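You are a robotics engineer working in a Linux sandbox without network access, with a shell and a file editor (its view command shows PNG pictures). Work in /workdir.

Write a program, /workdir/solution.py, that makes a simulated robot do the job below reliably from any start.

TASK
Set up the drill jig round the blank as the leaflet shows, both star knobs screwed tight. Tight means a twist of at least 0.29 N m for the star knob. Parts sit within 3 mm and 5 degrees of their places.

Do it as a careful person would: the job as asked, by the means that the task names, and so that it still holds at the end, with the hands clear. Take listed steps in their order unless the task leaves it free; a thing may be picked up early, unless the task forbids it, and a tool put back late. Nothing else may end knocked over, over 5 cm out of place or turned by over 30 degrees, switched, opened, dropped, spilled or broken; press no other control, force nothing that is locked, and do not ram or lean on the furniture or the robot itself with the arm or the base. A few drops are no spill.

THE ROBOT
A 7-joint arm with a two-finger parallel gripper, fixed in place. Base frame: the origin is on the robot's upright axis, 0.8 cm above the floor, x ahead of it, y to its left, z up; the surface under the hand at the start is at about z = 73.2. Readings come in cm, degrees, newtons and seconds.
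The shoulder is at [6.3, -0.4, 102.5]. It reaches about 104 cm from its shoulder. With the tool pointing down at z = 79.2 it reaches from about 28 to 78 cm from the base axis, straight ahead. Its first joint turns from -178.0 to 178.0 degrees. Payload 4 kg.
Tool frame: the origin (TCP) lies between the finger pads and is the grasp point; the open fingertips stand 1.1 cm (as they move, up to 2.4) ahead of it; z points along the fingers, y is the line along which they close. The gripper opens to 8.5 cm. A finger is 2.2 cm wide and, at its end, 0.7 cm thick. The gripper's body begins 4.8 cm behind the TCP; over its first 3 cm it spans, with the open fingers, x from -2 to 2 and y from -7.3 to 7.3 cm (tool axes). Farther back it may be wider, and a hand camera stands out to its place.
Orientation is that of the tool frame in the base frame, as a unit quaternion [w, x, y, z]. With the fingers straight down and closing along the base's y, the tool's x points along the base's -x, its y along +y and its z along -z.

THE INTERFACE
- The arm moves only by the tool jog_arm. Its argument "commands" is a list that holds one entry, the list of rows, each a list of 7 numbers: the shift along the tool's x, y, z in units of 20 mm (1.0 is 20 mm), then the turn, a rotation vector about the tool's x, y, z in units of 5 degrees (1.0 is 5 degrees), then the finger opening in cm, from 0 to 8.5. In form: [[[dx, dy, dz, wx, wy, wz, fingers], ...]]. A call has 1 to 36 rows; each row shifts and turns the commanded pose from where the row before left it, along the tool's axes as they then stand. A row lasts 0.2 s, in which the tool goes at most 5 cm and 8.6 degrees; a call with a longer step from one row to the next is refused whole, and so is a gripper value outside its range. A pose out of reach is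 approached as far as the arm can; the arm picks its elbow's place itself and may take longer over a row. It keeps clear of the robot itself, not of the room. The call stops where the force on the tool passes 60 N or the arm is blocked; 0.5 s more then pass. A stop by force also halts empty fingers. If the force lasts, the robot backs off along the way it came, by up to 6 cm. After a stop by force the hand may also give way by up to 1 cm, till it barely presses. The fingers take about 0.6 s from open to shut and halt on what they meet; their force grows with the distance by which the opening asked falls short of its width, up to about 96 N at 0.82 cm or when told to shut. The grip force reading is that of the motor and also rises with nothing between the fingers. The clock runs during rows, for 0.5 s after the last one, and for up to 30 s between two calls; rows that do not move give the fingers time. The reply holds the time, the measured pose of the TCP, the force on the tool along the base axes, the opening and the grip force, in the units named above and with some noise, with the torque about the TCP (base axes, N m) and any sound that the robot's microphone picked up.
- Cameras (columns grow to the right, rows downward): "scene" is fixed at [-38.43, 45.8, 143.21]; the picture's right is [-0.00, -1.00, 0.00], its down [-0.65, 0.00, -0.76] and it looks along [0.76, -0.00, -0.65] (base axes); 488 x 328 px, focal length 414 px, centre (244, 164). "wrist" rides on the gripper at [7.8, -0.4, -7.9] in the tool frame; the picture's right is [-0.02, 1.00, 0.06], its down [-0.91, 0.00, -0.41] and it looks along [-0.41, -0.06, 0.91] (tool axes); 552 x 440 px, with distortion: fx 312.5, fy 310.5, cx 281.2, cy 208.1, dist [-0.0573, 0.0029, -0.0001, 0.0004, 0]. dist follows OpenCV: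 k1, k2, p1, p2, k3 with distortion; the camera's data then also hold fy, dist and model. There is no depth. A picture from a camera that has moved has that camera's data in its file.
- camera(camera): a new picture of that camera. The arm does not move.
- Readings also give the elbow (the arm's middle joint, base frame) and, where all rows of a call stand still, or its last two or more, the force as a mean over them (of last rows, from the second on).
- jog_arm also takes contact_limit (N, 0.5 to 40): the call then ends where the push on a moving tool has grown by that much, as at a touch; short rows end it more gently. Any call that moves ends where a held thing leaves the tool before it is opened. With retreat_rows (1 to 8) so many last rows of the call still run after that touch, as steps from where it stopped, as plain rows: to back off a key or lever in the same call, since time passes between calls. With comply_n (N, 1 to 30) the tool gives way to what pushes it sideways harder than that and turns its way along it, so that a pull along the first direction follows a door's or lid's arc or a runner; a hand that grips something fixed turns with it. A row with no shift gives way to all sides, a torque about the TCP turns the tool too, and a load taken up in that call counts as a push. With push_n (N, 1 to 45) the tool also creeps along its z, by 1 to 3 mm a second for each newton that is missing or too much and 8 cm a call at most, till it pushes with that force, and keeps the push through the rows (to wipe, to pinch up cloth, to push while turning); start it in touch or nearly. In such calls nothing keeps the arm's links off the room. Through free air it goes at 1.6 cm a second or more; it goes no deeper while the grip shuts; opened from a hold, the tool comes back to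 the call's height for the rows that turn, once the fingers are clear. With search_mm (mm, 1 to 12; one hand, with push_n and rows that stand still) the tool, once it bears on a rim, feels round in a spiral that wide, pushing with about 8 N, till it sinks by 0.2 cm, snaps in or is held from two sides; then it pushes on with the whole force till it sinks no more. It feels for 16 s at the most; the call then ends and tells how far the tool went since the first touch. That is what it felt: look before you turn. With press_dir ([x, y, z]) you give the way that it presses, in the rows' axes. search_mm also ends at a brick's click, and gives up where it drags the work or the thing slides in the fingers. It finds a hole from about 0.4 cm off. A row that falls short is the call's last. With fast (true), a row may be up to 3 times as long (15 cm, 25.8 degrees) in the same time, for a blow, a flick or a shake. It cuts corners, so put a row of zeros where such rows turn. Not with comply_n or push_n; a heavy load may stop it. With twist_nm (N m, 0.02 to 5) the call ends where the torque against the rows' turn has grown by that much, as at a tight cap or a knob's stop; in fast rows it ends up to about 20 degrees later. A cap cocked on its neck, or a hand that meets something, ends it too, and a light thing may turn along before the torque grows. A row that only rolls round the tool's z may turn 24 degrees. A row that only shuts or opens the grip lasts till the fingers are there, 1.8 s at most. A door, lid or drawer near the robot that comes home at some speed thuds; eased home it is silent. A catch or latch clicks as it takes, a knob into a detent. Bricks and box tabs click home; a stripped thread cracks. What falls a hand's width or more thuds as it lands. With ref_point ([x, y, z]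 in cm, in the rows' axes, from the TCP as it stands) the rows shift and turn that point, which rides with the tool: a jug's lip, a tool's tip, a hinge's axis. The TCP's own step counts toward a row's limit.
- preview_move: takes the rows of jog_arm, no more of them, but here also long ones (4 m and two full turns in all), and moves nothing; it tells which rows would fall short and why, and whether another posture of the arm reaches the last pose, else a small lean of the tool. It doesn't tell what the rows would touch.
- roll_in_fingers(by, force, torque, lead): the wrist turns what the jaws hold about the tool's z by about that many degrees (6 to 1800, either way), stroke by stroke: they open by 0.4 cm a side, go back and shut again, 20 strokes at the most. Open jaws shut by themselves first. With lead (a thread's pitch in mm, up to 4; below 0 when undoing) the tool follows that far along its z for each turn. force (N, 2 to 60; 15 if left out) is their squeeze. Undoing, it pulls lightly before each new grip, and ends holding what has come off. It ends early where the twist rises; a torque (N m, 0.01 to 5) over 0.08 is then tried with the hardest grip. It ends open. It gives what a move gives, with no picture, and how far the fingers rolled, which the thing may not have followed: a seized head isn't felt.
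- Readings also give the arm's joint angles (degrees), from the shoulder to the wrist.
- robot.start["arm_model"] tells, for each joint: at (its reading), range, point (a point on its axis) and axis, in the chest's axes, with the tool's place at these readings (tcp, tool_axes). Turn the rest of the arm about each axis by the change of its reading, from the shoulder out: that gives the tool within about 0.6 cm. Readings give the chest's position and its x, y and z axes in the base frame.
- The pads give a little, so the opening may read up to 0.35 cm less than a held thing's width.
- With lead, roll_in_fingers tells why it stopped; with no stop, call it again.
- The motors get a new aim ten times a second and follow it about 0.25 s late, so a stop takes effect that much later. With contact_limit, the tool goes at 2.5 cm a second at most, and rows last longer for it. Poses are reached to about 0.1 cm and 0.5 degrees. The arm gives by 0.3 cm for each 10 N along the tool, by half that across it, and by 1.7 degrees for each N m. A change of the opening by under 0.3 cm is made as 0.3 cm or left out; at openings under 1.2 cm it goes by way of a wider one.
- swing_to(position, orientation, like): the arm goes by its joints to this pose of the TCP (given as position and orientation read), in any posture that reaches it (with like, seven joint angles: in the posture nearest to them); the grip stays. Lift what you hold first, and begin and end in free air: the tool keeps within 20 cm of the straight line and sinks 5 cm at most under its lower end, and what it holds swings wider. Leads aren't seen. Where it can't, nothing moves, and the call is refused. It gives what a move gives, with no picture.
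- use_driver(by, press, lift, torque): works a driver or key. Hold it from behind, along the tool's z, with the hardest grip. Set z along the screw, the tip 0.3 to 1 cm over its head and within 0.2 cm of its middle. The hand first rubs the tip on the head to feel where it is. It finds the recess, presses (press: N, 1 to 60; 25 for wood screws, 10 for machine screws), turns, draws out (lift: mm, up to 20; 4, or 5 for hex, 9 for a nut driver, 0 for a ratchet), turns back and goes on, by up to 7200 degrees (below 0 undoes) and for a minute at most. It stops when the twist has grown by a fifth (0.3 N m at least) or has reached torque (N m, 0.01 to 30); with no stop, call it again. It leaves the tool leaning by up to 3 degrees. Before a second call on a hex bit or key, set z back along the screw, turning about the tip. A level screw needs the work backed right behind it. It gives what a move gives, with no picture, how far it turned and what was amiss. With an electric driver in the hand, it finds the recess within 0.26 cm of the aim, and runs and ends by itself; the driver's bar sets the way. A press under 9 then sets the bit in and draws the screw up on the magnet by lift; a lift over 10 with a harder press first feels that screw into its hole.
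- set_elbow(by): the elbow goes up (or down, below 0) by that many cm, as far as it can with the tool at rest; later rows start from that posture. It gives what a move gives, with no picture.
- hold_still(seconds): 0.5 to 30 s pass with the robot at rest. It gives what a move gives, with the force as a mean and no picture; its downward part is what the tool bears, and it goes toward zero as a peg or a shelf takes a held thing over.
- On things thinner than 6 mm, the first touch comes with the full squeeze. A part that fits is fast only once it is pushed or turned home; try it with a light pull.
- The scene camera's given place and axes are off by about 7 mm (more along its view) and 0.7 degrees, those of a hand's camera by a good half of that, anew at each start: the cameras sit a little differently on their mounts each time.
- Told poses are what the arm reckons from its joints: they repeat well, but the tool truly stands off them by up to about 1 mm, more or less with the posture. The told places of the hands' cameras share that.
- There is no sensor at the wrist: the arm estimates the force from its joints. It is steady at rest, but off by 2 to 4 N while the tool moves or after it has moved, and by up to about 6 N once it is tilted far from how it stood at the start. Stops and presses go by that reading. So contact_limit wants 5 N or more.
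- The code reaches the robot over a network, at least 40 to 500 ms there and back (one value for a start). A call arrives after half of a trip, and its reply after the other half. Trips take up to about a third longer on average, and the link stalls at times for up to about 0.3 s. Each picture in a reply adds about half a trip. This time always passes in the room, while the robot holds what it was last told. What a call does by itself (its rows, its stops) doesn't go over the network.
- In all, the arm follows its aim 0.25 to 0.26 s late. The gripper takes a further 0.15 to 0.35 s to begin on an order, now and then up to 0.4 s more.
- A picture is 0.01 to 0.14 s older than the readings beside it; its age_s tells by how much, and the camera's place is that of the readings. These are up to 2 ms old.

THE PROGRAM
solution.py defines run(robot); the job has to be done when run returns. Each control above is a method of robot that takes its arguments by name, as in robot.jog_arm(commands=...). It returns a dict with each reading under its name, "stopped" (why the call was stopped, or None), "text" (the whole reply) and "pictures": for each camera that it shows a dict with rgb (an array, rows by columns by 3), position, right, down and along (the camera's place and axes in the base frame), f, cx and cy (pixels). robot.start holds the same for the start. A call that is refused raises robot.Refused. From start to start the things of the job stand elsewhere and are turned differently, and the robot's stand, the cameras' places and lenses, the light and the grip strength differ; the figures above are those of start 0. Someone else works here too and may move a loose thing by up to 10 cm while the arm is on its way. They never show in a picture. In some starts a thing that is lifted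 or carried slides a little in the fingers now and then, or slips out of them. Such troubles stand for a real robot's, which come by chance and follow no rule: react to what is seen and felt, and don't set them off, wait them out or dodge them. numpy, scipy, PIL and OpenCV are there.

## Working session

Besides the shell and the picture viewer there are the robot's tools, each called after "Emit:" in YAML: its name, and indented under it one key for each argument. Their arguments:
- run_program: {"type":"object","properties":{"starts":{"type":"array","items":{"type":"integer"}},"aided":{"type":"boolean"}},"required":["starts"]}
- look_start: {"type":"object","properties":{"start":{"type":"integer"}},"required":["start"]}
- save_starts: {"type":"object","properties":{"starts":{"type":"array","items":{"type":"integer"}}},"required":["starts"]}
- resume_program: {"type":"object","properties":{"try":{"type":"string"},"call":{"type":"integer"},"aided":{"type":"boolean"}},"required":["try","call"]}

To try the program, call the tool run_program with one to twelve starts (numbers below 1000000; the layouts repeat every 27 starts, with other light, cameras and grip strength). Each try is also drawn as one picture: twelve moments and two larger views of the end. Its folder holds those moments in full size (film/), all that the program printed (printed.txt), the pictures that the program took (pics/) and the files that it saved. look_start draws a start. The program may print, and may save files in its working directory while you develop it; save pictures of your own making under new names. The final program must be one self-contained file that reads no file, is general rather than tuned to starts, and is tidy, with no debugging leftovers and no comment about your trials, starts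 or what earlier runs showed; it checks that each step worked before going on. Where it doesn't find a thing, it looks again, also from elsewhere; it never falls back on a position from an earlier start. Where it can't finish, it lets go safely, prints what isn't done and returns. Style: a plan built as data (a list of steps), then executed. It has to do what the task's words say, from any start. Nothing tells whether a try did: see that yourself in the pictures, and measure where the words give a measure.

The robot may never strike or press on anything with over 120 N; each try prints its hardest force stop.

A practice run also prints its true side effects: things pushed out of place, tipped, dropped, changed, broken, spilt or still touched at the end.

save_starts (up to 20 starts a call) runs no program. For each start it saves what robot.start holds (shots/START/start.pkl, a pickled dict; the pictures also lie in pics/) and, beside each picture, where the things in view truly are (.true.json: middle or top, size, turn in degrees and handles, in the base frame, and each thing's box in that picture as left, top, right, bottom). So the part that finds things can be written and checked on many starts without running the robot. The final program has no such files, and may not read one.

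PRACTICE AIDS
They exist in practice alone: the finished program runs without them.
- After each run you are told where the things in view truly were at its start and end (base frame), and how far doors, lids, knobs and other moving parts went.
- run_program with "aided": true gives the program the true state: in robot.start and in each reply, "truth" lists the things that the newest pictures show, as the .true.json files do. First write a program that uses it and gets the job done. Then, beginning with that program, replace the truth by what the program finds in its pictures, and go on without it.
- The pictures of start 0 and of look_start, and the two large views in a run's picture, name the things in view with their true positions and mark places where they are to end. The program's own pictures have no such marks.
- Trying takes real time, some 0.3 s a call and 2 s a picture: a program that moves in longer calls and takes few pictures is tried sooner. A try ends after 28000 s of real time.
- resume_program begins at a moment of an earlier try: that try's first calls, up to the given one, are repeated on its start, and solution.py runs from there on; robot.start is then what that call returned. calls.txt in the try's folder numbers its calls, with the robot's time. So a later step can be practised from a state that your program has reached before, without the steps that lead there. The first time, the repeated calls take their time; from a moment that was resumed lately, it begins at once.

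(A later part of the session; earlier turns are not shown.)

Emit:
run_program:
  starts: [106,108,122,111,112,113,114,115,116,117,118,120]
  aided: true

```text
start 106: the program ran to its end; ended at 1381 s after 478 calls; force stops 0; side effects: none; picture: runs/019_start106/film.png
truly, at the start (base frame, cm): jig base middle [49.7, 42.7, 78.5], turned -49.0 degrees; locating pin middle [18.7, 58.9, 76.6], turned -153.0 degrees; rest button middle [38.9, 40.8, 76.1], turned 10.0 degrees; locating pin middle [26.0, 40.6, 76.6], turned 57.0 degrees; rest button middle [70.2, 23.3, 76.1], turned 113.0 degrees; aluminium blank middle [36.5, 56.3, 75.6], turned -136.0 degrees; bush plate middle [36.6, 33.3, 76.7], turned -54.0 degrees; gold drill bush middle [46.4, 24.3, 76.1], turned -73.0 degrees; black drill bush middle [36.9, 45.3, 76.1], turned 173.0 degrees; black drill bush middle [30.0, 66.5, 76.1], turned 66.0 degrees; gold drill bush middle [40.3, 69.5, 76.1], turned -154.0 degrees; spacer middle [26.8, 54.9, 76.4], turned 165.0 degrees; thick washer middle [56.3, 26.7, 76.7], turned -5.0 degrees; spacer middle [31.0, 61.0, 76.4], turned -129.0 degrees; thick washer middle [63.6, 24.9, 76.7], turned -20.0 degrees; star knob middle [55.6, 13.3, 76.5], turned -33.0 degrees
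truly, at the end (base frame, cm): 
P2: INJ rest button.
P6: INJ bush plate.
END

start 108: the program ran to its end; ended at 1320 s after 558 calls; force stops 0; side effects: dj washer2 on the floor; picture: runs/019_start108/film.png
truly, at the start (base frame, cm): jig base middle [42.3, 53.0, 76.7], turned -41.0 degrees; locating pin middle [69.6, 44.5, 74.8], turned -61.0 degrees; rest button middle [5.5, 62.1, 74.3], turned 57.0 degrees; locating pin middle [27.7, 57.7, 74.8], turned -15.0 degrees; rest button middle [56.0, 45.5, 74.3], turned -102.0 degrees; aluminium blank middle [15.4, 72.7, 73.8], turned 39.0 degrees; bush plate middle [36.2, 44.5, 74.9], turned 138.0 degrees; gold drill bush middle [26.8, 63.6, 74.3], turned -7.0 degrees; black drill bush middle [44.7, 30.4, 74.3], turned 65.0 degrees; black drill bush middle [49.2, 31.2, 74.3], turned 178.0 degrees; gold drill bush middle [41.7, 63.1, 74.3], turned 85.0 degrees; spacer middle [41.2, 66.6, 74.7], turned -61.0 degrees; thick washer middle [51.3, 39.3, 75.0], turned 126.0 degrees; spacer middle [19.1, 64.9, 74.7], turned -161.0 degrees; thick washer middle [55.8, 32.2, 75.0], turned -77.0 degrees; star knob middle [28.1, 69.0, 74.7], turned -165.0 degrees
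truly, at the end (base frame, cm): jig base middle [42.3, 53.0, 76.7], turned -41.0 degrees; aluminium blank middle [42.3, 53.1, 76.6], turned 139.0 degrees; bush plate middle [42.3, 53.1, 78.2], turned 139.0 degrees; thick washer middle [48.6, 47.5, 78.9], turned 109.0 degrees; thick washer middle [85.4, 23.1, -0.5], turned -95.0 degrees; star knob middle [28.1, 69.0, 74.7], turned -165.0 degrees; star knob middle [62.4, 37.2, 74.7], turned 143.0 degrees; washer pegs middle [55.0, 35.3, 74.2], turned -57.0 degrees; drill jig leaflet middle [54.2, 72.5, 86.9], turned -41.0 degrees
P3: INJ locating pin.
P8: INJ washer.
P8: fingers missed washer.
P8: washer left fingers.
P8: washer is not where it was.
FAILED 13

start 122: the program ran to its end; ended at 2326 s after 894 calls; force stops 0; side effects: none; picture: runs/019_start122/film.png
truly, at the start (base frame, cm): jig base middle [36.4, 63.3, 77.5], turned -44.0 degrees; locating pin middle [21.9, 64.5, 75.6], turned 9.0 degrees; rest button middle [42.0, 43.8, 75.1], turned 91.0 degrees; locating pin middle [36.1, 36.6, 75.6], turned 163.0 degrees; rest button middle [23.6, 74.4, 75.1], turned 56.0 degrees; aluminium blank middle [14.0, 76.6, 74.6], turned -28.0 degrees; bush plate middle [27.8, 46.4, 75.8], turned 141.0 degrees; gold drill bush middle [52.3, 30.7, 75.1], turned 151.0 degrees; black drill bush middle [45.2, 35.3, 75.1], turned 62.0 degrees; black drill bush middle [11.8, 65.3, 75.1], turned -161.0 degrees; gold drill bush middle [16.3, 87.0, 75.1], turned -43.0 degrees; spacer middle [38.0, 46.5, 75.5], turned -32.0 degrees; thick washer middle [47.9, 41.6, 75.7], turned -31.0 degrees; spacer middle [57.2, 51.6, 75.5], turned -173.0 degrees; thick washer middle [54.9, 36.6, 75.7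], turned 134.0 degrees; star knob middle [7.5, 70.1, 75.5], turned 88.0 degrees
truly, at the end (base frame, cm): jig base middle [36.4, 63.2, 77.5], turned -43.0 degrees; aluminium blank middle [36.4, 63.2, 77.5], turned -43.0 degrees; bush plate middle [36.4, 63.2, 79.1], turned 137.0 degrees; gold drill bush middle [33.5, 65.9, 79.5], turned 92.0 degrees; black drill bush middle [35.5, 64.1, 79.5], turned 149.0 degrees; black drill bush middle [37.4, 62.2, 79.5], turned -99.0 degrees; gold drill bush middle [39.3, 60.4, 79.5], turned 46.0 degrees; spacer middle [42.6, 57.2, 77.2], turned 47.0 degrees; thick washer middle [42.6, 57.2, 79.8], turned 9.0 degrees; spacer middle [30.2, 69.1, 77.2], turned -96.0 degrees; thick washer middle [30.1, 69.1, 79.8], turned -179.0 degrees; star knob middle [30.1, 69.1, 81.6], turned 153.0 degrees; star knob middle [42.6, 57.2, 81.6], turned -178.0 degrees; drill jig leaflet middle [47.4, 77.2, 88.1], turned -36.0 degrees; plate rest middle [26.0, 47.5, 74.7], turned -33.0 degrees; pin rail middle [6.8, 62.1, 74.7], turned -36.0 degrees
P2: INJ rest button.
P3: locating pin left fingers.
P7: INJ gold bush.
P9: arm fell short of its goal.
END

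start 111: the program ran to its end; ended at 1228 s after 480 calls; force stops 0; side effects: none; picture: runs/019_start111/film.png
truly, at the start (base frame, cm): jig base middle [33.3, 50.5, 77.5], turned -22.0 degrees; locating pin middle [5.7, 69.6, 75.6], turned 81.0 degrees; rest button middle [4.7, 51.6, 75.1], turned -20.0 degrees; locating pin middle [12.5, 59.3, 75.6], turned 26.0 degrees; rest button middle [4.4, 64.6, 75.1], turned 172.0 degrees; aluminium blank middle [16.7, 69.6, 74.6], turned -54.0 degrees; bush plate middle [25.1, 40.1, 75.7], turned -15.0 degrees; gold drill bush middle [29.5, 64.6, 75.1], turned -137.0 degrees; black drill bush middle [10.2, 62.1, 75.1], turned 76.0 degrees; black drill bush middle [34.0, 32.0, 75.1], turned 159.0 degrees; gold drill bush middle [16.4, 49.7, 75.1], turned 81.0 degrees; spacer middle [42.3, 55.9, 75.4], turned 66.0 degrees; thick washer middle [46.3, 32.8, 75.7], turned 109.0 degrees; spacer middle [18.0, 55.6, 75.4], turned -108.0 degrees; thick washer middle [51.0, 27.1, 75.7], turned -42.0 degrees; star knob middle [34.4, 62.4, 75.5], turned -19.0 degrees
truly, at the end (base frame, cm): jig base middle [33.4, 50.5, 77.5], turned -23.0 degrees; aluminium blank middle [33.4, 50.6, 77.5], turned 157.0 degrees; bush plate middle [33.4, 50.5, 79.1], turned -23.0 degrees; gold drill bush middle [29.6, 52.1, 79.5], turned -171.0 degrees; black drill bush middle [32.1, 51.1, 79.5], turned 172.0 degrees; black drill bush middle [34.6, 50.0, 79.5], turned 87.0 degrees; gold drill bush middle [37.1, 49.0, 79.5], turned 45.0 degrees; spacer middle [41.4, 47.1, 77.2], turned -41.0 degrees; thick washer middle [41.4, 47.1, 79.8], turned 86.0 degrees; spacer middle [25.4, 53.9, 77.2], turned 169.0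 degrees; thick washer middle [25.4, 53.9, 79.8], turned 44.0 degrees; star knob middle [41.4, 47.1, 81.6], turned 159.0 degrees; star knob middle [25.4, 53.9, 81.6], turned -23.0 degrees; plate rest middle [24.7, 41.5, 74.6], turned -34.0 degrees; pin rail middle [6.6, 57.5, 74.6], turned -40.0 degrees; drill jig leaflet middle [48.6, 69.1, 88.0], turned -40.0 degrees
P4: INJ blank.
P7: INJ gold bush.
P7: arm fell short of its goal.
END

start 112: the program ran to its end; ended at 1530 s after 553 calls; force stops 0; side effects: none; picture: runs/019_start112/film.png
truly, at the start (base frame, cm): jig base middle [56.2, 22.6, 78.6], turned -79.0 degrees; locating pin middle [39.0, 28.7, 76.5], turned 47.0 degrees; rest button middle [48.9, -10.9, 76.0], turned -22.0 degrees; locating pin middle [33.2, 36.9, 76.5], turned 113.0 degrees; rest button middle [66.3, 18.7, 76.0], turned 83.0 degrees; aluminium blank middle [54.3, 0.8, 75.4], turned -97.0 degrees; bush plate middle [44.6, 17.8, 76.4], turned 88.0 degrees; gold drill bush middle [46.7, -1.7, 76.0], turned -146.0 degrees; black drill bush middle [58.8, 48.3, 76.0], turned -48.0 degrees; black drill bush middle [64.9, 25.2, 76.0], turned 37.0 degrees; gold drill bush middle [43.7, 41.8, 76.0], turned -145.0 degrees; spacer middle [61.7, 2.4, 76.3], turned 93.0 degrees; thick washer middle [56.9, 40.9, 76.4], turned -163.0 degrees; spacer middle [54.8, 54.7, 76.3], turned -102.0 degrees; thick washer middle [48.6, 38.3, 76.4], turned 10.0 degrees; star knob middle [44.5, 48.8, 76.4], turned 64.0 degrees
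truly, at the end (base frame, cm): jig base middle [56.0, 22.3, 78.6], turned -82.0 degrees; rest button middle [57.8, 22.6, 76.7], turned 14.0 degrees; aluminium blank middle [56.0, 22.3, 78.5], turned -82.0 degrees; bush plate middle [56.0, 22.3, 80.3], turned 98.0 degrees; gold drill bush middle [55.4, 26.6, 80.8], turned -121.0 degrees; black drill bush middle [55.8, 23.8, 80.8], turned 2.0 degrees; black drill bush middle [56.2, 20.8, 80.8], turned 74.0 degrees; gold drill bush middle [56.6, 17.9, 80.8], turned -155.0 degrees; thick washer middle [54.7, 31.6, 81.1], turned -176.0 degrees; spacer middle [54.7, 31.7, 78.2], turned -53.0 degrees; thick washer middle [57.2, 12.9, 81.1], turned -52.0 degrees; star knob middle [54.7, 31.7, 83.0], turned -6.0 degrees; star knob middle [57.2, 13.0, 83.0], turned 88.0 degrees; washer pegs middle [52.6, 39.6, 75.6], turned -163.0 degrees; drill jig leaflet middle [77.1, 26.3, 87.5], turned -76.0 degrees; pin rail middle [36.8, 43.1, 75.4], turned -79.0 degrees
P4: INJ blank.
P9: INJ star knob.
P9: star knob is not where it was.
END

start 113: the program ran to its end; ended at 1658 s after 558 calls; force stops 0; side effects: none; picture: runs/019_start113/film.png
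truly, at the start (base frame, cm): jig base middle [40.8, 50.1, 77.6], turned -35.0 degrees; locating pin middle [31.8, 64.9, 75.6], turned 142.0 degrees; rest button middle [18.6, 58.7, 75.1], turned 162.0 degrees; locating pin middle [22.3, 60.6, 75.6], turned 135.0 degrees; rest button middle [26.6, 54.9, 75.1], turned 71.0 degrees; aluminium blank middle [22.3, 69.8, 74.6], turned -29.0 degrees; bush plate middle [27.3, 39.1, 75.6], turned 140.0 degrees; gold drill bush middle [36.5, 82.2, 75.1], turned -18.0 degrees; black drill bush middle [18.5, 64.3, 75.1], turned -139.0 degrees; black drill bush middle [60.2, 37.9, 75.1], turned 77.0 degrees; gold drill bush middle [38.6, 42.3, 75.1], turned 89.0 degrees; spacer middle [31.5, 47.6, 75.5], turned -35.0 degrees; thick washer middle [47.3, 35.6, 75.8], turned 145.0 degrees; spacer middle [45.7, 21.3, 75.5], turned -168.0 degrees; thick washer middle [54.7, 32.1, 75.8], turned -35.0 degrees; star knob middle [41.5, 37.5, 75.6], turned -49.0 degrees
truly, at the end (base frame, cm): jig base middle [40.7, 50.0, 77.6], turned -34.0 degrees; aluminium blank middle [40.7, 50.0, 77.6], turned 146.0 degrees; bush plate middle [40.7, 49.9, 79.3], turned -34.0 degrees; gold drill bush middle [37.2, 52.3, 79.8], turned -40.0 degrees; black drill bush middle [39.6, 50.7, 79.8], turned 115.0 degrees; black drill bush middle [41.9, 49.2, 79.8], turned -173.0 degrees; gold drill bush middle [44.2, 47.6, 79.8], turned -49.0 degrees; thick washer middle [48.3, 45.0, 80.1], turned 40.0 degrees; spacer middle [33.1, 55.0, 77.3], turned -133.0 degrees; thick washer middle [33.1, 55.0, 80.1], turned -7.0 degrees; star knob middle [48.3, 44.9, 81.9], turned 173.0 degrees; star knob middle [33.2, 55.0, 81.9], turned -104.0 degrees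; plate rest middle [28.6, 41.0, 74.6], turned -52.0 degrees; drill jig leaflet middle [54.9, 63.4, 86.8], turned -44.0 degrees; pin rail middle [12.6, 58.8, 75.8], turned -46.0 degrees; washer pegs middle [51.0, 33.8, 74.9], turned -25.0 degrees
P5: INJ spacer.
P5: fingers missed spacer.
P7: INJ gold bush.
END

start 114: the program ran to its end; ended at 1178 s after 439 calls; force stops 0; side effects: none; picture: runs/019_start114/film.png
truly, at the start (base frame, cm): jig base middle [37.2, 42.5, 78.5], turned 152.0 degrees; locating pin middle [4.5, 46.7, 76.5], turned -108.0 degrees; rest button middle [11.6, 51.0, 76.0], turned -157.0 degrees; locating pin middle [16.2, 66.9, 76.5], turned 129.0 degrees; rest button middle [24.8, 50.1, 76.0], turned -75.0 degrees; aluminium blank middle [21.6, 58.2, 75.4], turned -142.0 degrees; bush plate middle [27.9, 29.0, 76.5], turned 148.0 degrees; gold drill bush middle [33.9, 56.9, 76.0], turned 147.0 degrees; black drill bush middle [47.6, 16.6, 76.0], turned 177.0 degrees; black drill bush middle [17.0, 73.5, 76.0], turned -74.0 degrees; gold drill bush middle [11.8, 56.9, 76.0], turned 38.0 degrees; spacer middle [49.4, 34.0, 76.3], turned 6.0 degrees; thick washer middle [50.2, 24.4, 76.6], turned 97.0 degrees; spacer middle [16.4, 49.7, 76.3], turned -118.0 degrees; thick washer middle [53.8, 17.5, 76.6], turned -64.0 degrees; star knob middle [68.8, 37.4, 76.4], turned 170.0 degrees
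truly, at the end (base frame, cm): jig base middle [37.1, 42.5, 78.5], turned 152.0 degrees; aluminium blank middle [37.1, 42.5, 78.4], turned 152.0 degrees; bush plate middle [37.1, 42.5, 80.1], turned 152.0 degrees; gold drill bush middle [40.8, 40.6, 80.6], turned 91.0 degrees; black drill bush middle [38.3, 41.9, 80.6], turned 57.0 degrees; black drill bush middle [35.8, 43.2, 80.6], turned 2.0 degrees; gold drill bush middle [33.4, 44.5, 80.6], turned 10.0 degrees; thick washer middle [29.1, 46.7, 80.9], turned 24.0 degrees; star knob middle [29.1, 46.7, 82.7], turned 26.0 degrees; star knob middle [45.1, 38.3, 82.7], turned -70.0 degrees; plate rest middle [29.8, 29.8, 75.4], turned -34.0 degrees; drill jig leaflet middle [48.5, 62.5, 88.6], turned -37.0 degrees; pin rail middle [7.6, 48.2, 75.5], turned -37.0 degrees; washer pegs middle [51.9, 21.0, 75.8], turned -62.0 degrees
P7: INJ black bush.
P9: INJ star knob.
END

start 115: the program ran to its end; ended at 1204 s after 453 calls; force stops 0; side effects: none; picture: runs/019_start115/film.png
truly, at the start (base frame, cm): jig base middle [53.6, 38.6, 77.5], turned -72.0 degrees; locating pin middle [37.8, 60.2, 75.5], turned -163.0 degrees; rest button middle [24.1, 45.3, 75.0], turned -134.0 degrees; locating pin middle [58.0, 24.2, 75.5], turned 4.0 degrees; rest button middle [68.8, 13.6, 75.0], turned 25.0 degrees; aluminium blank middle [36.7, 66.7, 74.5], turned -168.0 degrees; bush plate middle [42.1, 25.0, 75.7], turned 118.0 degrees; gold drill bush middle [42.3, 43.7, 75.0], turned -150.0 degrees; black drill bush middle [48.5, 68.9, 75.0], turned -81.0 degrees; black drill bush middle [42.1, 39.2, 75.0], turned -80.0 degrees; gold drill bush middle [43.0, 58.1, 75.0], turned 52.0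 degrees; spacer middle [38.3, 52.5, 75.4], turned -122.0 degrees; thick washer middle [55.7, 14.8, 75.6], turned -63.0 degrees; spacer middle [49.1, 29.0, 75.4], turned -151.0 degrees; thick washer middle [60.9, 9.4, 75.6], turned 112.0 degrees; star knob middle [54.5, 2.1, 75.4], turned 42.0 degrees
truly, at the end (base frame, cm): jig base middle [53.6, 38.7, 77.5], turned -72.0 degrees; aluminium blank middle [53.6, 38.6, 77.4], turned -72.0 degrees; bush plate middle [53.6, 38.7, 79.1], turned 108.0 degrees; gold drill bush middle [54.9, 34.8, 79.5], turned -168.0 degrees; black drill bush middle [53.2, 40.0, 79.5], turned -27.0 degrees; black drill bush middle [54.0, 37.4, 79.5], turned -7.0 degrees; gold drill bush middle [52.4, 42.6, 79.5], turned 46.0 degrees; spacer middle [50.9, 47.1, 77.1], turned -74.0 degrees; thick washer middle [56.4, 30.3, 79.8], turned -57.0 degrees; spacer middle [56.4, 30.3, 77.1], turned -79.0 degrees; thick washer middle [50.9, 47.0, 79.8], turned 155.0 degrees; star knob middle [50.9, 47.0, 81.6], turned -133.0 degrees; star knob middle [56.4, 30.3, 81.6], turned -166.0 degrees; drill jig leaflet middle [70.1, 49.8, 88.0], turned -60.0 degrees; pin rail middle [28.8, 51.6, 74.5], turned -55.0 degrees; plate rest middle [40.7, 27.2, 74.6], turned -54.0 degrees
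P7: INJ black bush.
P8: INJ washer.
END

start 116: the program ran to its end; ended at 2021 s after 712 calls; force stops 0; side effects: none; picture: runs/019_start116/film.png
truly, at the start (base frame, cm): jig base middle [47.0, 42.1, 78.4], turned -38.0 degrees; locating pin middle [23.6, 37.3, 76.2], turned 53.0 degrees; rest button middle [32.4, 67.6, 75.7], turned 143.0 degrees; locating pin middle [45.3, 29.6, 76.2], turned -134.0 degrees; rest button middle [20.6, 42.0, 75.7], turned 161.0 degrees; aluminium blank middle [29.2, 56.9, 75.1], turned -57.0 degrees; bush plate middle [35.4, 31.0, 76.1], turned 119.0 degrees; gold drill bush middle [56.4, 29.8, 75.7], turned 85.0 degrees; black drill bush middle [48.4, 51.1, 75.7], turned -148.0 degrees; black drill bush middle [23.3, 53.7, 75.7], turned 133.0 degrees; gold drill bush middle [28.8, 47.1, 75.7], turned -132.0 degrees; spacer middle [51.9, 14.0, 76.1], turned 27.0 degrees; thick washer middle [55.6, 20.0, 76.3], turned -61.0 degrees; spacer middle [48.4, 23.8, 76.1], turned -138.0 degrees; thick washer middle [59.3, 13.1, 76.3], turned 142.0 degrees; star knob middle [42.8, 69.7, 76.2], turned -129.0 degrees
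truly, at the end (base frame, cm): jig base middle [47.0, 42.1, 78.4], turned -38.0 degrees; aluminium blank middle [47.0, 42.1, 78.3], turned 142.0 degrees; bush plate middle [47.1, 42.1, 80.1], turned -38.0 degrees; gold drill bush middle [50.7, 39.3, 80.6], turned 167.0 degrees; black drill bush middle [48.3, 41.1, 80.6], turned 63.0 degrees; black drill bush middle [45.9, 43.0, 80.6], turned 47.0 degrees; gold drill bush middle [43.6, 44.9, 80.6], turned -128.0 degrees; spacer middle [39.5, 48.0, 78.0], turned 145.0 degrees; thick washer middle [54.6, 36.1, 80.9], turned -69.0 degrees; spacer middle [54.7, 36.1, 78.0], turned 160.0 degrees; thick washer middle [39.5, 48.0, 80.9], turned -155.0 degrees; star knob middle [54.7, 36.1, 82.9], turned -131.0 degrees; star knob middle [39.4, 48.0, 82.9], turned -24.0 degrees; plate rest middle [34.9, 33.1, 75.0], turned -49.0 degrees; drill jig leaflet middle [63.7, 54.9, 87.3], turned -47.0 degrees; pin rail middle [18.7, 50.8, 75.2], turned -49.0 degrees
P3: INJ locating pin.
P3: fingers met something on their way to locating pin.
P7: INJ black bush.
P7: black bush is not where it was.
END

start 117: the program ran to its end; ended at 1631 s after 573 calls; force stops 0; side effects: none; picture: runs/019_start117/film.png
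truly, at the start (base frame, cm): jig base middle [30.0, 51.1, 78.2], turned -39.0 degrees; locating pin middle [16.4, 59.0, 76.3], turned 102.0 degrees; rest button middle [4.2, 59.5, 75.8], turned -72.0 degrees; locating pin middle [-1.7, 61.5, 76.3], turned 127.0 degrees; rest button middle [60.3, 45.8, 75.8], turned 25.0 degrees; aluminium blank middle [11.1, 61.8, 75.3], turned 66.0 degrees; bush plate middle [25.6, 40.4, 76.3], turned 148.0 degrees; gold drill bush middle [13.4, 53.0, 75.8], turned -162.0 degrees; black drill bush middle [19.4, 68.2, 75.8], turned -35.0 degrees; black drill bush middle [7.6, 75.0, 75.8], turned -54.0 degrees; gold drill bush middle [21.3, 33.7, 75.8], turned 171.0 degrees; spacer middle [13.0, 40.3, 76.1], turned 178.0 degrees; thick washer middle [41.6, 32.2, 76.3], turned -163.0 degrees; spacer middle [55.2, 30.0, 76.1], turned 90.0 degrees; thick washer middle [49.9, 31.3, 76.3], turned 178.0 degrees; star knob middle [44.8, 43.1, 76.2], turned -39.0 degrees
truly, at the end (base frame, cm): jig base middle [30.1, 51.2, 78.2], turned -39.0 degrees; aluminium blank middle [30.1, 51.2, 78.2], turned 140.0 degrees; bush plate middle [30.1, 51.2, 79.9], turned 140.0 degrees; gold drill bush middle [33.2, 48.6, 80.3], turned 172.0 degrees; black drill bush middle [31.1, 50.3, 80.3], turned 10.0 degrees; black drill bush middle [29.0, 52.1, 80.3], turned -9.0 degrees; gold drill bush middle [26.9, 53.8, 80.3], turned 167.0 degrees; spacer middle [36.9, 45.6, 77.9], turned -127.0 degrees; thick washer middle [36.9, 45.6, 80.6], turned 59.0 degrees; thick washer middle [23.3, 56.8, 80.6], turned -148.0 degrees; star knob middle [36.9, 45.6, 82.4], turned 8.0 degrees; star knob middle [23.3, 56.8, 82.4], turned -90.0 degrees; drill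 jig leaflet middle [40.8, 70.5, 87.4], turned -31.0 degrees; plate rest middle [25.0, 40.9, 75.2], turned -31.0 degrees; pin rail middle [1.8, 51.8, 75.3], turned 149.0 degrees; washer pegs middle [45.7, 31.7, 75.6], turned -7.0 degrees
P2: rest button is not where it was.
P5: INJ spacer.
P6: bush plate left fingers.
P8: INJ washer.
P8: washer left fingers.
END

start 118: the program ran to its end; ended at 91 s after 81 calls; force stops 0; side effects: none; picture: runs/019_start118/film.png
truly, at the start (base frame, cm): jig base middle [52.5, 35.9, 77.4], turned 131.0 degrees; locating pin middle [30.0, 50.6, 75.5], turned 110.0 degrees; rest button middle [56.7, 9.4, 75.0], turned -86.0 degrees; locating pin middle [14.1, 42.7, 75.5], turned 15.0 degrees; rest button middle [33.2, 39.0, 75.0], turned -85.0 degrees; aluminium blank middle [34.0, 58.8, 74.5], turned -67.0 degrees; bush plate middle [34.3, 23.7, 75.5], turned 100.0 degrees; gold drill bush middle [25.4, 55.5, 75.0], turned -3.0 degrees; black drill bush middle [22.1, 34.3, 75.0], turned 71.0 degrees; black drill bush middle [39.4, 48.5, 75.0], turned -53.0 degrees; gold drill bush middle [9.3, 48.9, 75.0], turned 75.0 degrees; spacer middle [68.6, 15.0, 75.3], turned -70.0 degrees; thick washer middle [48.2, 19.2, 75.7], turned 96.0 degrees; spacer middle [40.8, 34.0, 75.3], turned -106.0 degrees; thick washer middle [48.2, 11.5, 75.7], turned -98.0 degrees; star knob middle [60.7, 23.2, 75.4], turned -23.0 degrees
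truly, at the end (base frame, cm): jig base middle [52.5, 35.9, 77.4], turned 131.0 degrees; locating pin middle [30.0, 50.6, 75.5], turned 110.0 degrees; rest button middle [56.7, 9.4, 75.0], turned -86.0 degrees; locating pin middle [14.1, 42.7, 75.5], turned 15.0 degrees; rest button middle [33.2, 39.0, 75.0], turned -85.0 degrees; aluminium blank middle [34.0, 58.8, 74.5], turned -67.0 degrees; bush plate middle [34.3, 23.7, 75.5], turned 100.0 degrees; gold drill bush middle [25.4, 55.5, 75.0], turned -3.0 degrees; black drill bush middle [22.1, 34.3, 75.0], turned 71.0 degrees; black drill bush middle [39.4, 48.5, 75.0], turned -53.0 degrees; gold drill bush middle [9.3, 48.9, 75.0], turned 75.0 degrees; spacer middle [68.6, 15.0, 75.3], turned -70.0 degrees; thick washer middle [48.2, 19.2, 75.7], turned 96.0 degrees; spacer middle [40.8, 34.0, 75.3], turned -106.0 degrees; thick washer middle [48.2, 11.5, 75.7], turned -98.0 degrees; star knob middle [60.7, 23.2, 75.4], turned -23.0 degrees
P2: arm fell short of its goal.
FAILED 0

start 120: the program ran to its end; ended at 1089 s after 409 calls; force stops 0; side effects: none; picture: runs/019_start120/film.png
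truly, at the start (base frame, cm): jig base middle [36.9, 39.2, 78.0], turned -32.0 degrees; locating pin middle [17.1, 48.7, 76.0], turned -158.0 degrees; rest button middle [18.9, 53.0, 75.6], turned -56.0 degrees; locating pin middle [16.2, 62.7, 76.0], turned 119.0 degrees; rest button middle [21.1, 48.7, 75.6], turned -137.0 degrees; aluminium blank middle [25.5, 56.2, 75.0], turned -26.0 degrees; bush plate middle [30.6, 29.6, 76.1], turned 158.0 degrees; gold drill bush middle [19.6, 66.1, 75.6], turned 44.0 degrees; black drill bush middle [28.1, 63.3, 75.6], turned 76.0 degrees; black drill bush middle [27.9, 67.4, 75.6], turned 43.0 degrees; gold drill bush middle [27.5, 25.9, 75.6], turned 128.0 degrees; spacer middle [16.0, 36.5, 75.9], turned -52.0 degrees; thick washer middle [52.3, 31.3, 76.1], turned -23.0 degrees; spacer middle [56.3, 17.2, 75.9], turned 97.0 degrees; thick washer middle [60.0, 29.0, 76.1], turned 180.0 degrees; star knob middle [68.0, 30.9, 76.0], turned -72.0 degrees
truly, at the end (base frame, cm): jig base middle [36.9, 39.2, 78.0], turned -32.0 degrees; aluminium blank middle [37.0, 39.2, 77.9], turned 148.0 degrees; bush plate middle [36.9, 39.2, 79.6], turned -32.0 degrees; gold drill bush middle [33.4, 41.4, 80.0], turned 25.0 degrees; black drill bush middle [38.1, 38.5, 80.0], turned 151.0 degrees; black drill bush middle [35.7, 40.0, 80.0], turned 119.0 degrees; gold drill bush middle [40.4, 37.1, 80.0], turned 131.0 degrees; spacer middle [44.4, 34.6, 77.6], turned -156.0 degrees; thick washer middle [44.4, 34.6, 80.3], turned -90.0 degrees; thick washer middle [29.5, 43.9, 80.3], turned -149.0 degrees; star knob middle [29.5, 43.9, 82.1], turned -161.0 degrees; star knob middle [44.4, 34.6, 82.1], turned -144.0 degrees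; plate rest middle [30.4, 30.6, 75.0], turned -42.0 degrees; pin rail middle [12.1, 46.1, 75.1], turned -42.0 degrees; drill jig leaflet middle [54.8, 57.8, 87.6], turned -41.0 degrees; washer pegs middle [56.1, 30.1, 75.3], turned -15.0 degrees
P6: INJ bush plate.
P8: INJ washer.
END
```

```bash
cd /workdir && ls runs | tail -14 && head -c 3000 runs/019_start118/printed.txt && wc -l runs/019_start118/log.txt && head -40 runs/019_start118/log.txt | cut -c1-220
```

```text
018_start110
018_start149
019_start106
019_start108
019_start111
019_start112
019_start113
019_start114
019_start115
019_start116
019_start117
019_start118
019_start120
019_start122
P2: arm fell short of its goal.
FAILED 0
98 runs/019_start118/log.txt
    1 pic 1
    2 t3 set_ n1 g0.0 {'by': 30} -> <[ 45.86   3.6  102.02] [180.    -0.11   0.  ]> F[-2.  1. -1.] M[-0.28 -0.42 -0.29] op8.51/0   SHORT J[155 -16 145  96   9  71 168]
    3 t8 jog_ n22 g8.5  -> <[ 50.39  33.54 103.17] [36.96 19.89 -0.09]> F[-2.  1. -0.] M[ 0.03 -0.45 -0.14] op8.51/0    J[176 -32 116  88  39  60 -29]
    4 pic 2
    5 t9 set_ n1 g0.0 {'by': 30} -> <[ 50.4   33.52 103.18] [36.96 19.89 -0.09]> F[-1.  1. -0.] M[ 0.03 -0.43 -0.14] op8.51/0   SHORT J[176 -32 116  88  39  60 -29]
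    6 t11 jog_ n6 g8.5  -> <[48.32 33.15 89.99] [37.58 24.33  0.14]> F[ 0. -0. -0.] M[ 0.08 -0.33 -0.12] op8.51/0    J[175 -40 118 110  67  41 -56]
    7 pic 3
    8 t12 set_ n1 g0.0 {'by': 30} -> <[48.35 33.14 90.02] [37.61 24.29  0.03]> F[ 0.  0. -0.] M[ 0.05 -0.34 -0.14] op8.51/0   SHORT J[175 -40 118 110  67  41 -56]
    9 t14 jog_ n19 g8.5  -> <[49.11 33.42 90.07] [22.44 20.74  0.35]> F[-1.  1. -2.] M[-0.01 -0.41 -0.19] op8.51/0   SHORT J[175 -62  91 104  84  77 -78]
PRINT Picture 2 of the leaflet: the arm fell short of its goal.
let_go
    10 t15 jog_ n1 g8.5  -> <[49.08 33.41 92.  ] [22.59 20.86  0.3 ]> F[-1.  1. -1.] M[-0.11 -0.35 -0.21] op8.51/0    J[175 -61  90 102  82  78 -76]
    11 pic 4
    12 t16 set_ n1 g0.0 {'by': 30} -> <[49.09 33.42 92.01] [22.61 20.84  0.18]> F[-1.  2. -0.] M[-0.21 -0.34 -0.3 ] op8.51/0   SHORT J[175 -53  99 102  75  68 -74]
    13 t18 jog_ n6 g8.5  -> <[ 50.4   33.54 103.24] [36.59 20.1  -0.1 ]> F[-1.  2. -1.] M[-0.15 -0.32 -0.22] op8.51/0    J[171 -50  88  88  64  79 -46]
    14 pic 5
    15 t20 set_ n1 g0.0 {'by': 30} -> <[ 50.39  33.55 103.23] [36.59 20.   -0.06]> F[-1.  1. -1.] M[ 0.01 -0.3  -0.21] op8.51/0   SHORT J[174 -33 113  88  41  62 -31]
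    16 t22 jog_ n6 g8.5  -> <[48.31 33.08 89.97] [37.58 24.13 -0.04]> F[-1.  1.  1.] M[-0.2  -0.38 -0.26] op8.51/0    J[175 -40 118 110  66  41 -55]
    17 pic 6
    18 t23 set_ n1 g0.0 {'by': 30} -> <[48.36 33.07 90.02] [37.58 24.13 -0.04]> F[-1.  2.  1.] M[-0.23 -0.36 -0.26] op8.51/0   SHORT J[175 -40 118 110  66  41 -55]
    19 t25 jog_ n19 g8.5  -> <[49.22 33.36 90.14] [22.01 20.56  0.11]> F[-2.  2. -1.] M[-0.27 -0.53 -0.18] op8.51/0   SHORT J[175 -62  91 103  84  78 -78]
PRINT Picture 2 of the leaflet: the arm fell short of its goal.
let_go
    20 t25 jog_ n1 g8.5  -> <[49.11 33.39 92.  ] [22.15 20.53 -0.03]> F[-3. -1. -1.] M[ 0.21 -0.59 -0.12] op8.51/0    J[175 -61  90 102  81  79 -76]
    21 pic 7
    22 t27 set_ n1 g0.0 {'by': 30} -> <[49.24 33.33 91.94] [22.14 20.42 -0.01]> F[-2.  0. -0.] M[-0.05 -0.4  -0.16] op8.51/0   SHORT J[176 -53  99 102  75  69 -74]
    23 t29 jog_ n6 g8.5  -> <[ 50.2   33.44 103.31] [36.71 20.3   0.07]> F[-1.  1. -1.] M[-0.14 -0.3  -0.2 ] op8.51/0    J[171 -50  87  89  64  79 -46]
    24 pic 8
    25 t31 set_ n1 g0.0 {'by': 30} -> <[ 50.19  33.46 103.29] [36.73 20.26 -0.05]> F[-1.  1. -2.] M[-0.03 -0.3  -0.29] op8.51/0   SHORT J[175 -32 116  89  38  60 -29]
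    26 t33 jog_ n6 g8.5  -> <[48.39 33.16 89.92] [37.26 23.84  0.25]> F[-1.  0.  1.] M[ 0.01 -0.26 -0.15] op8.51/0    J[175 -41 118 109  66  41 -55]
    27 pic 9
    28 t34 set_ n1 g0.0 {'by': 30} -> <[48.42 33.15 89.96] [37.26 23.84  0.25]> F[-1.  0.  1.] M[ 0.01 -0.24 -0.15] op8.51/0   SHORT J[175 -40 118 109  66  41 -55]
    29 t36 jog_ n19 g8.5  -> <[49.24 33.29 90.07] [20.98 20.74  0.62]> F[-3. -0. -0.] M[ 0.09 -0.48 -0.15] op8.51/0   SHORT J[175 -64  90 103  85  80 -79]
PRINT Picture 2 of the leaflet: the arm fell short of its goal.
let_go
    30 t36 jog_ n1 g8.5  -> <[49.21 33.32 92.07] [20.95 20.76  0.74]> F[-1.  2. -0.] M[-0.21 -0.28 -0.23] op8.51/0    J[175 -62  88 102  83  80 -78]
    31 pic 10
    32 t38 set_ n1 g0.0 {'by': 30} -> <[49.22 33.29 91.97] [21.   20.72  0.5 ]> F[-0.  3.  1.] M[-0.31 -0.14 -0.24] op8.51/0   SHORT J[175 -53  99 102  75  69 -75]
    33 t40 jog_ n6 g8.5  -> <[ 50.43  33.55 103.31] [37.05 19.81  0.04]> F[-2.  0. -1.] M[-0.05 -0.51 -0.19] op8.51/0    J[171 -50  87  88  64  80 -45]
    34 pic 11
```

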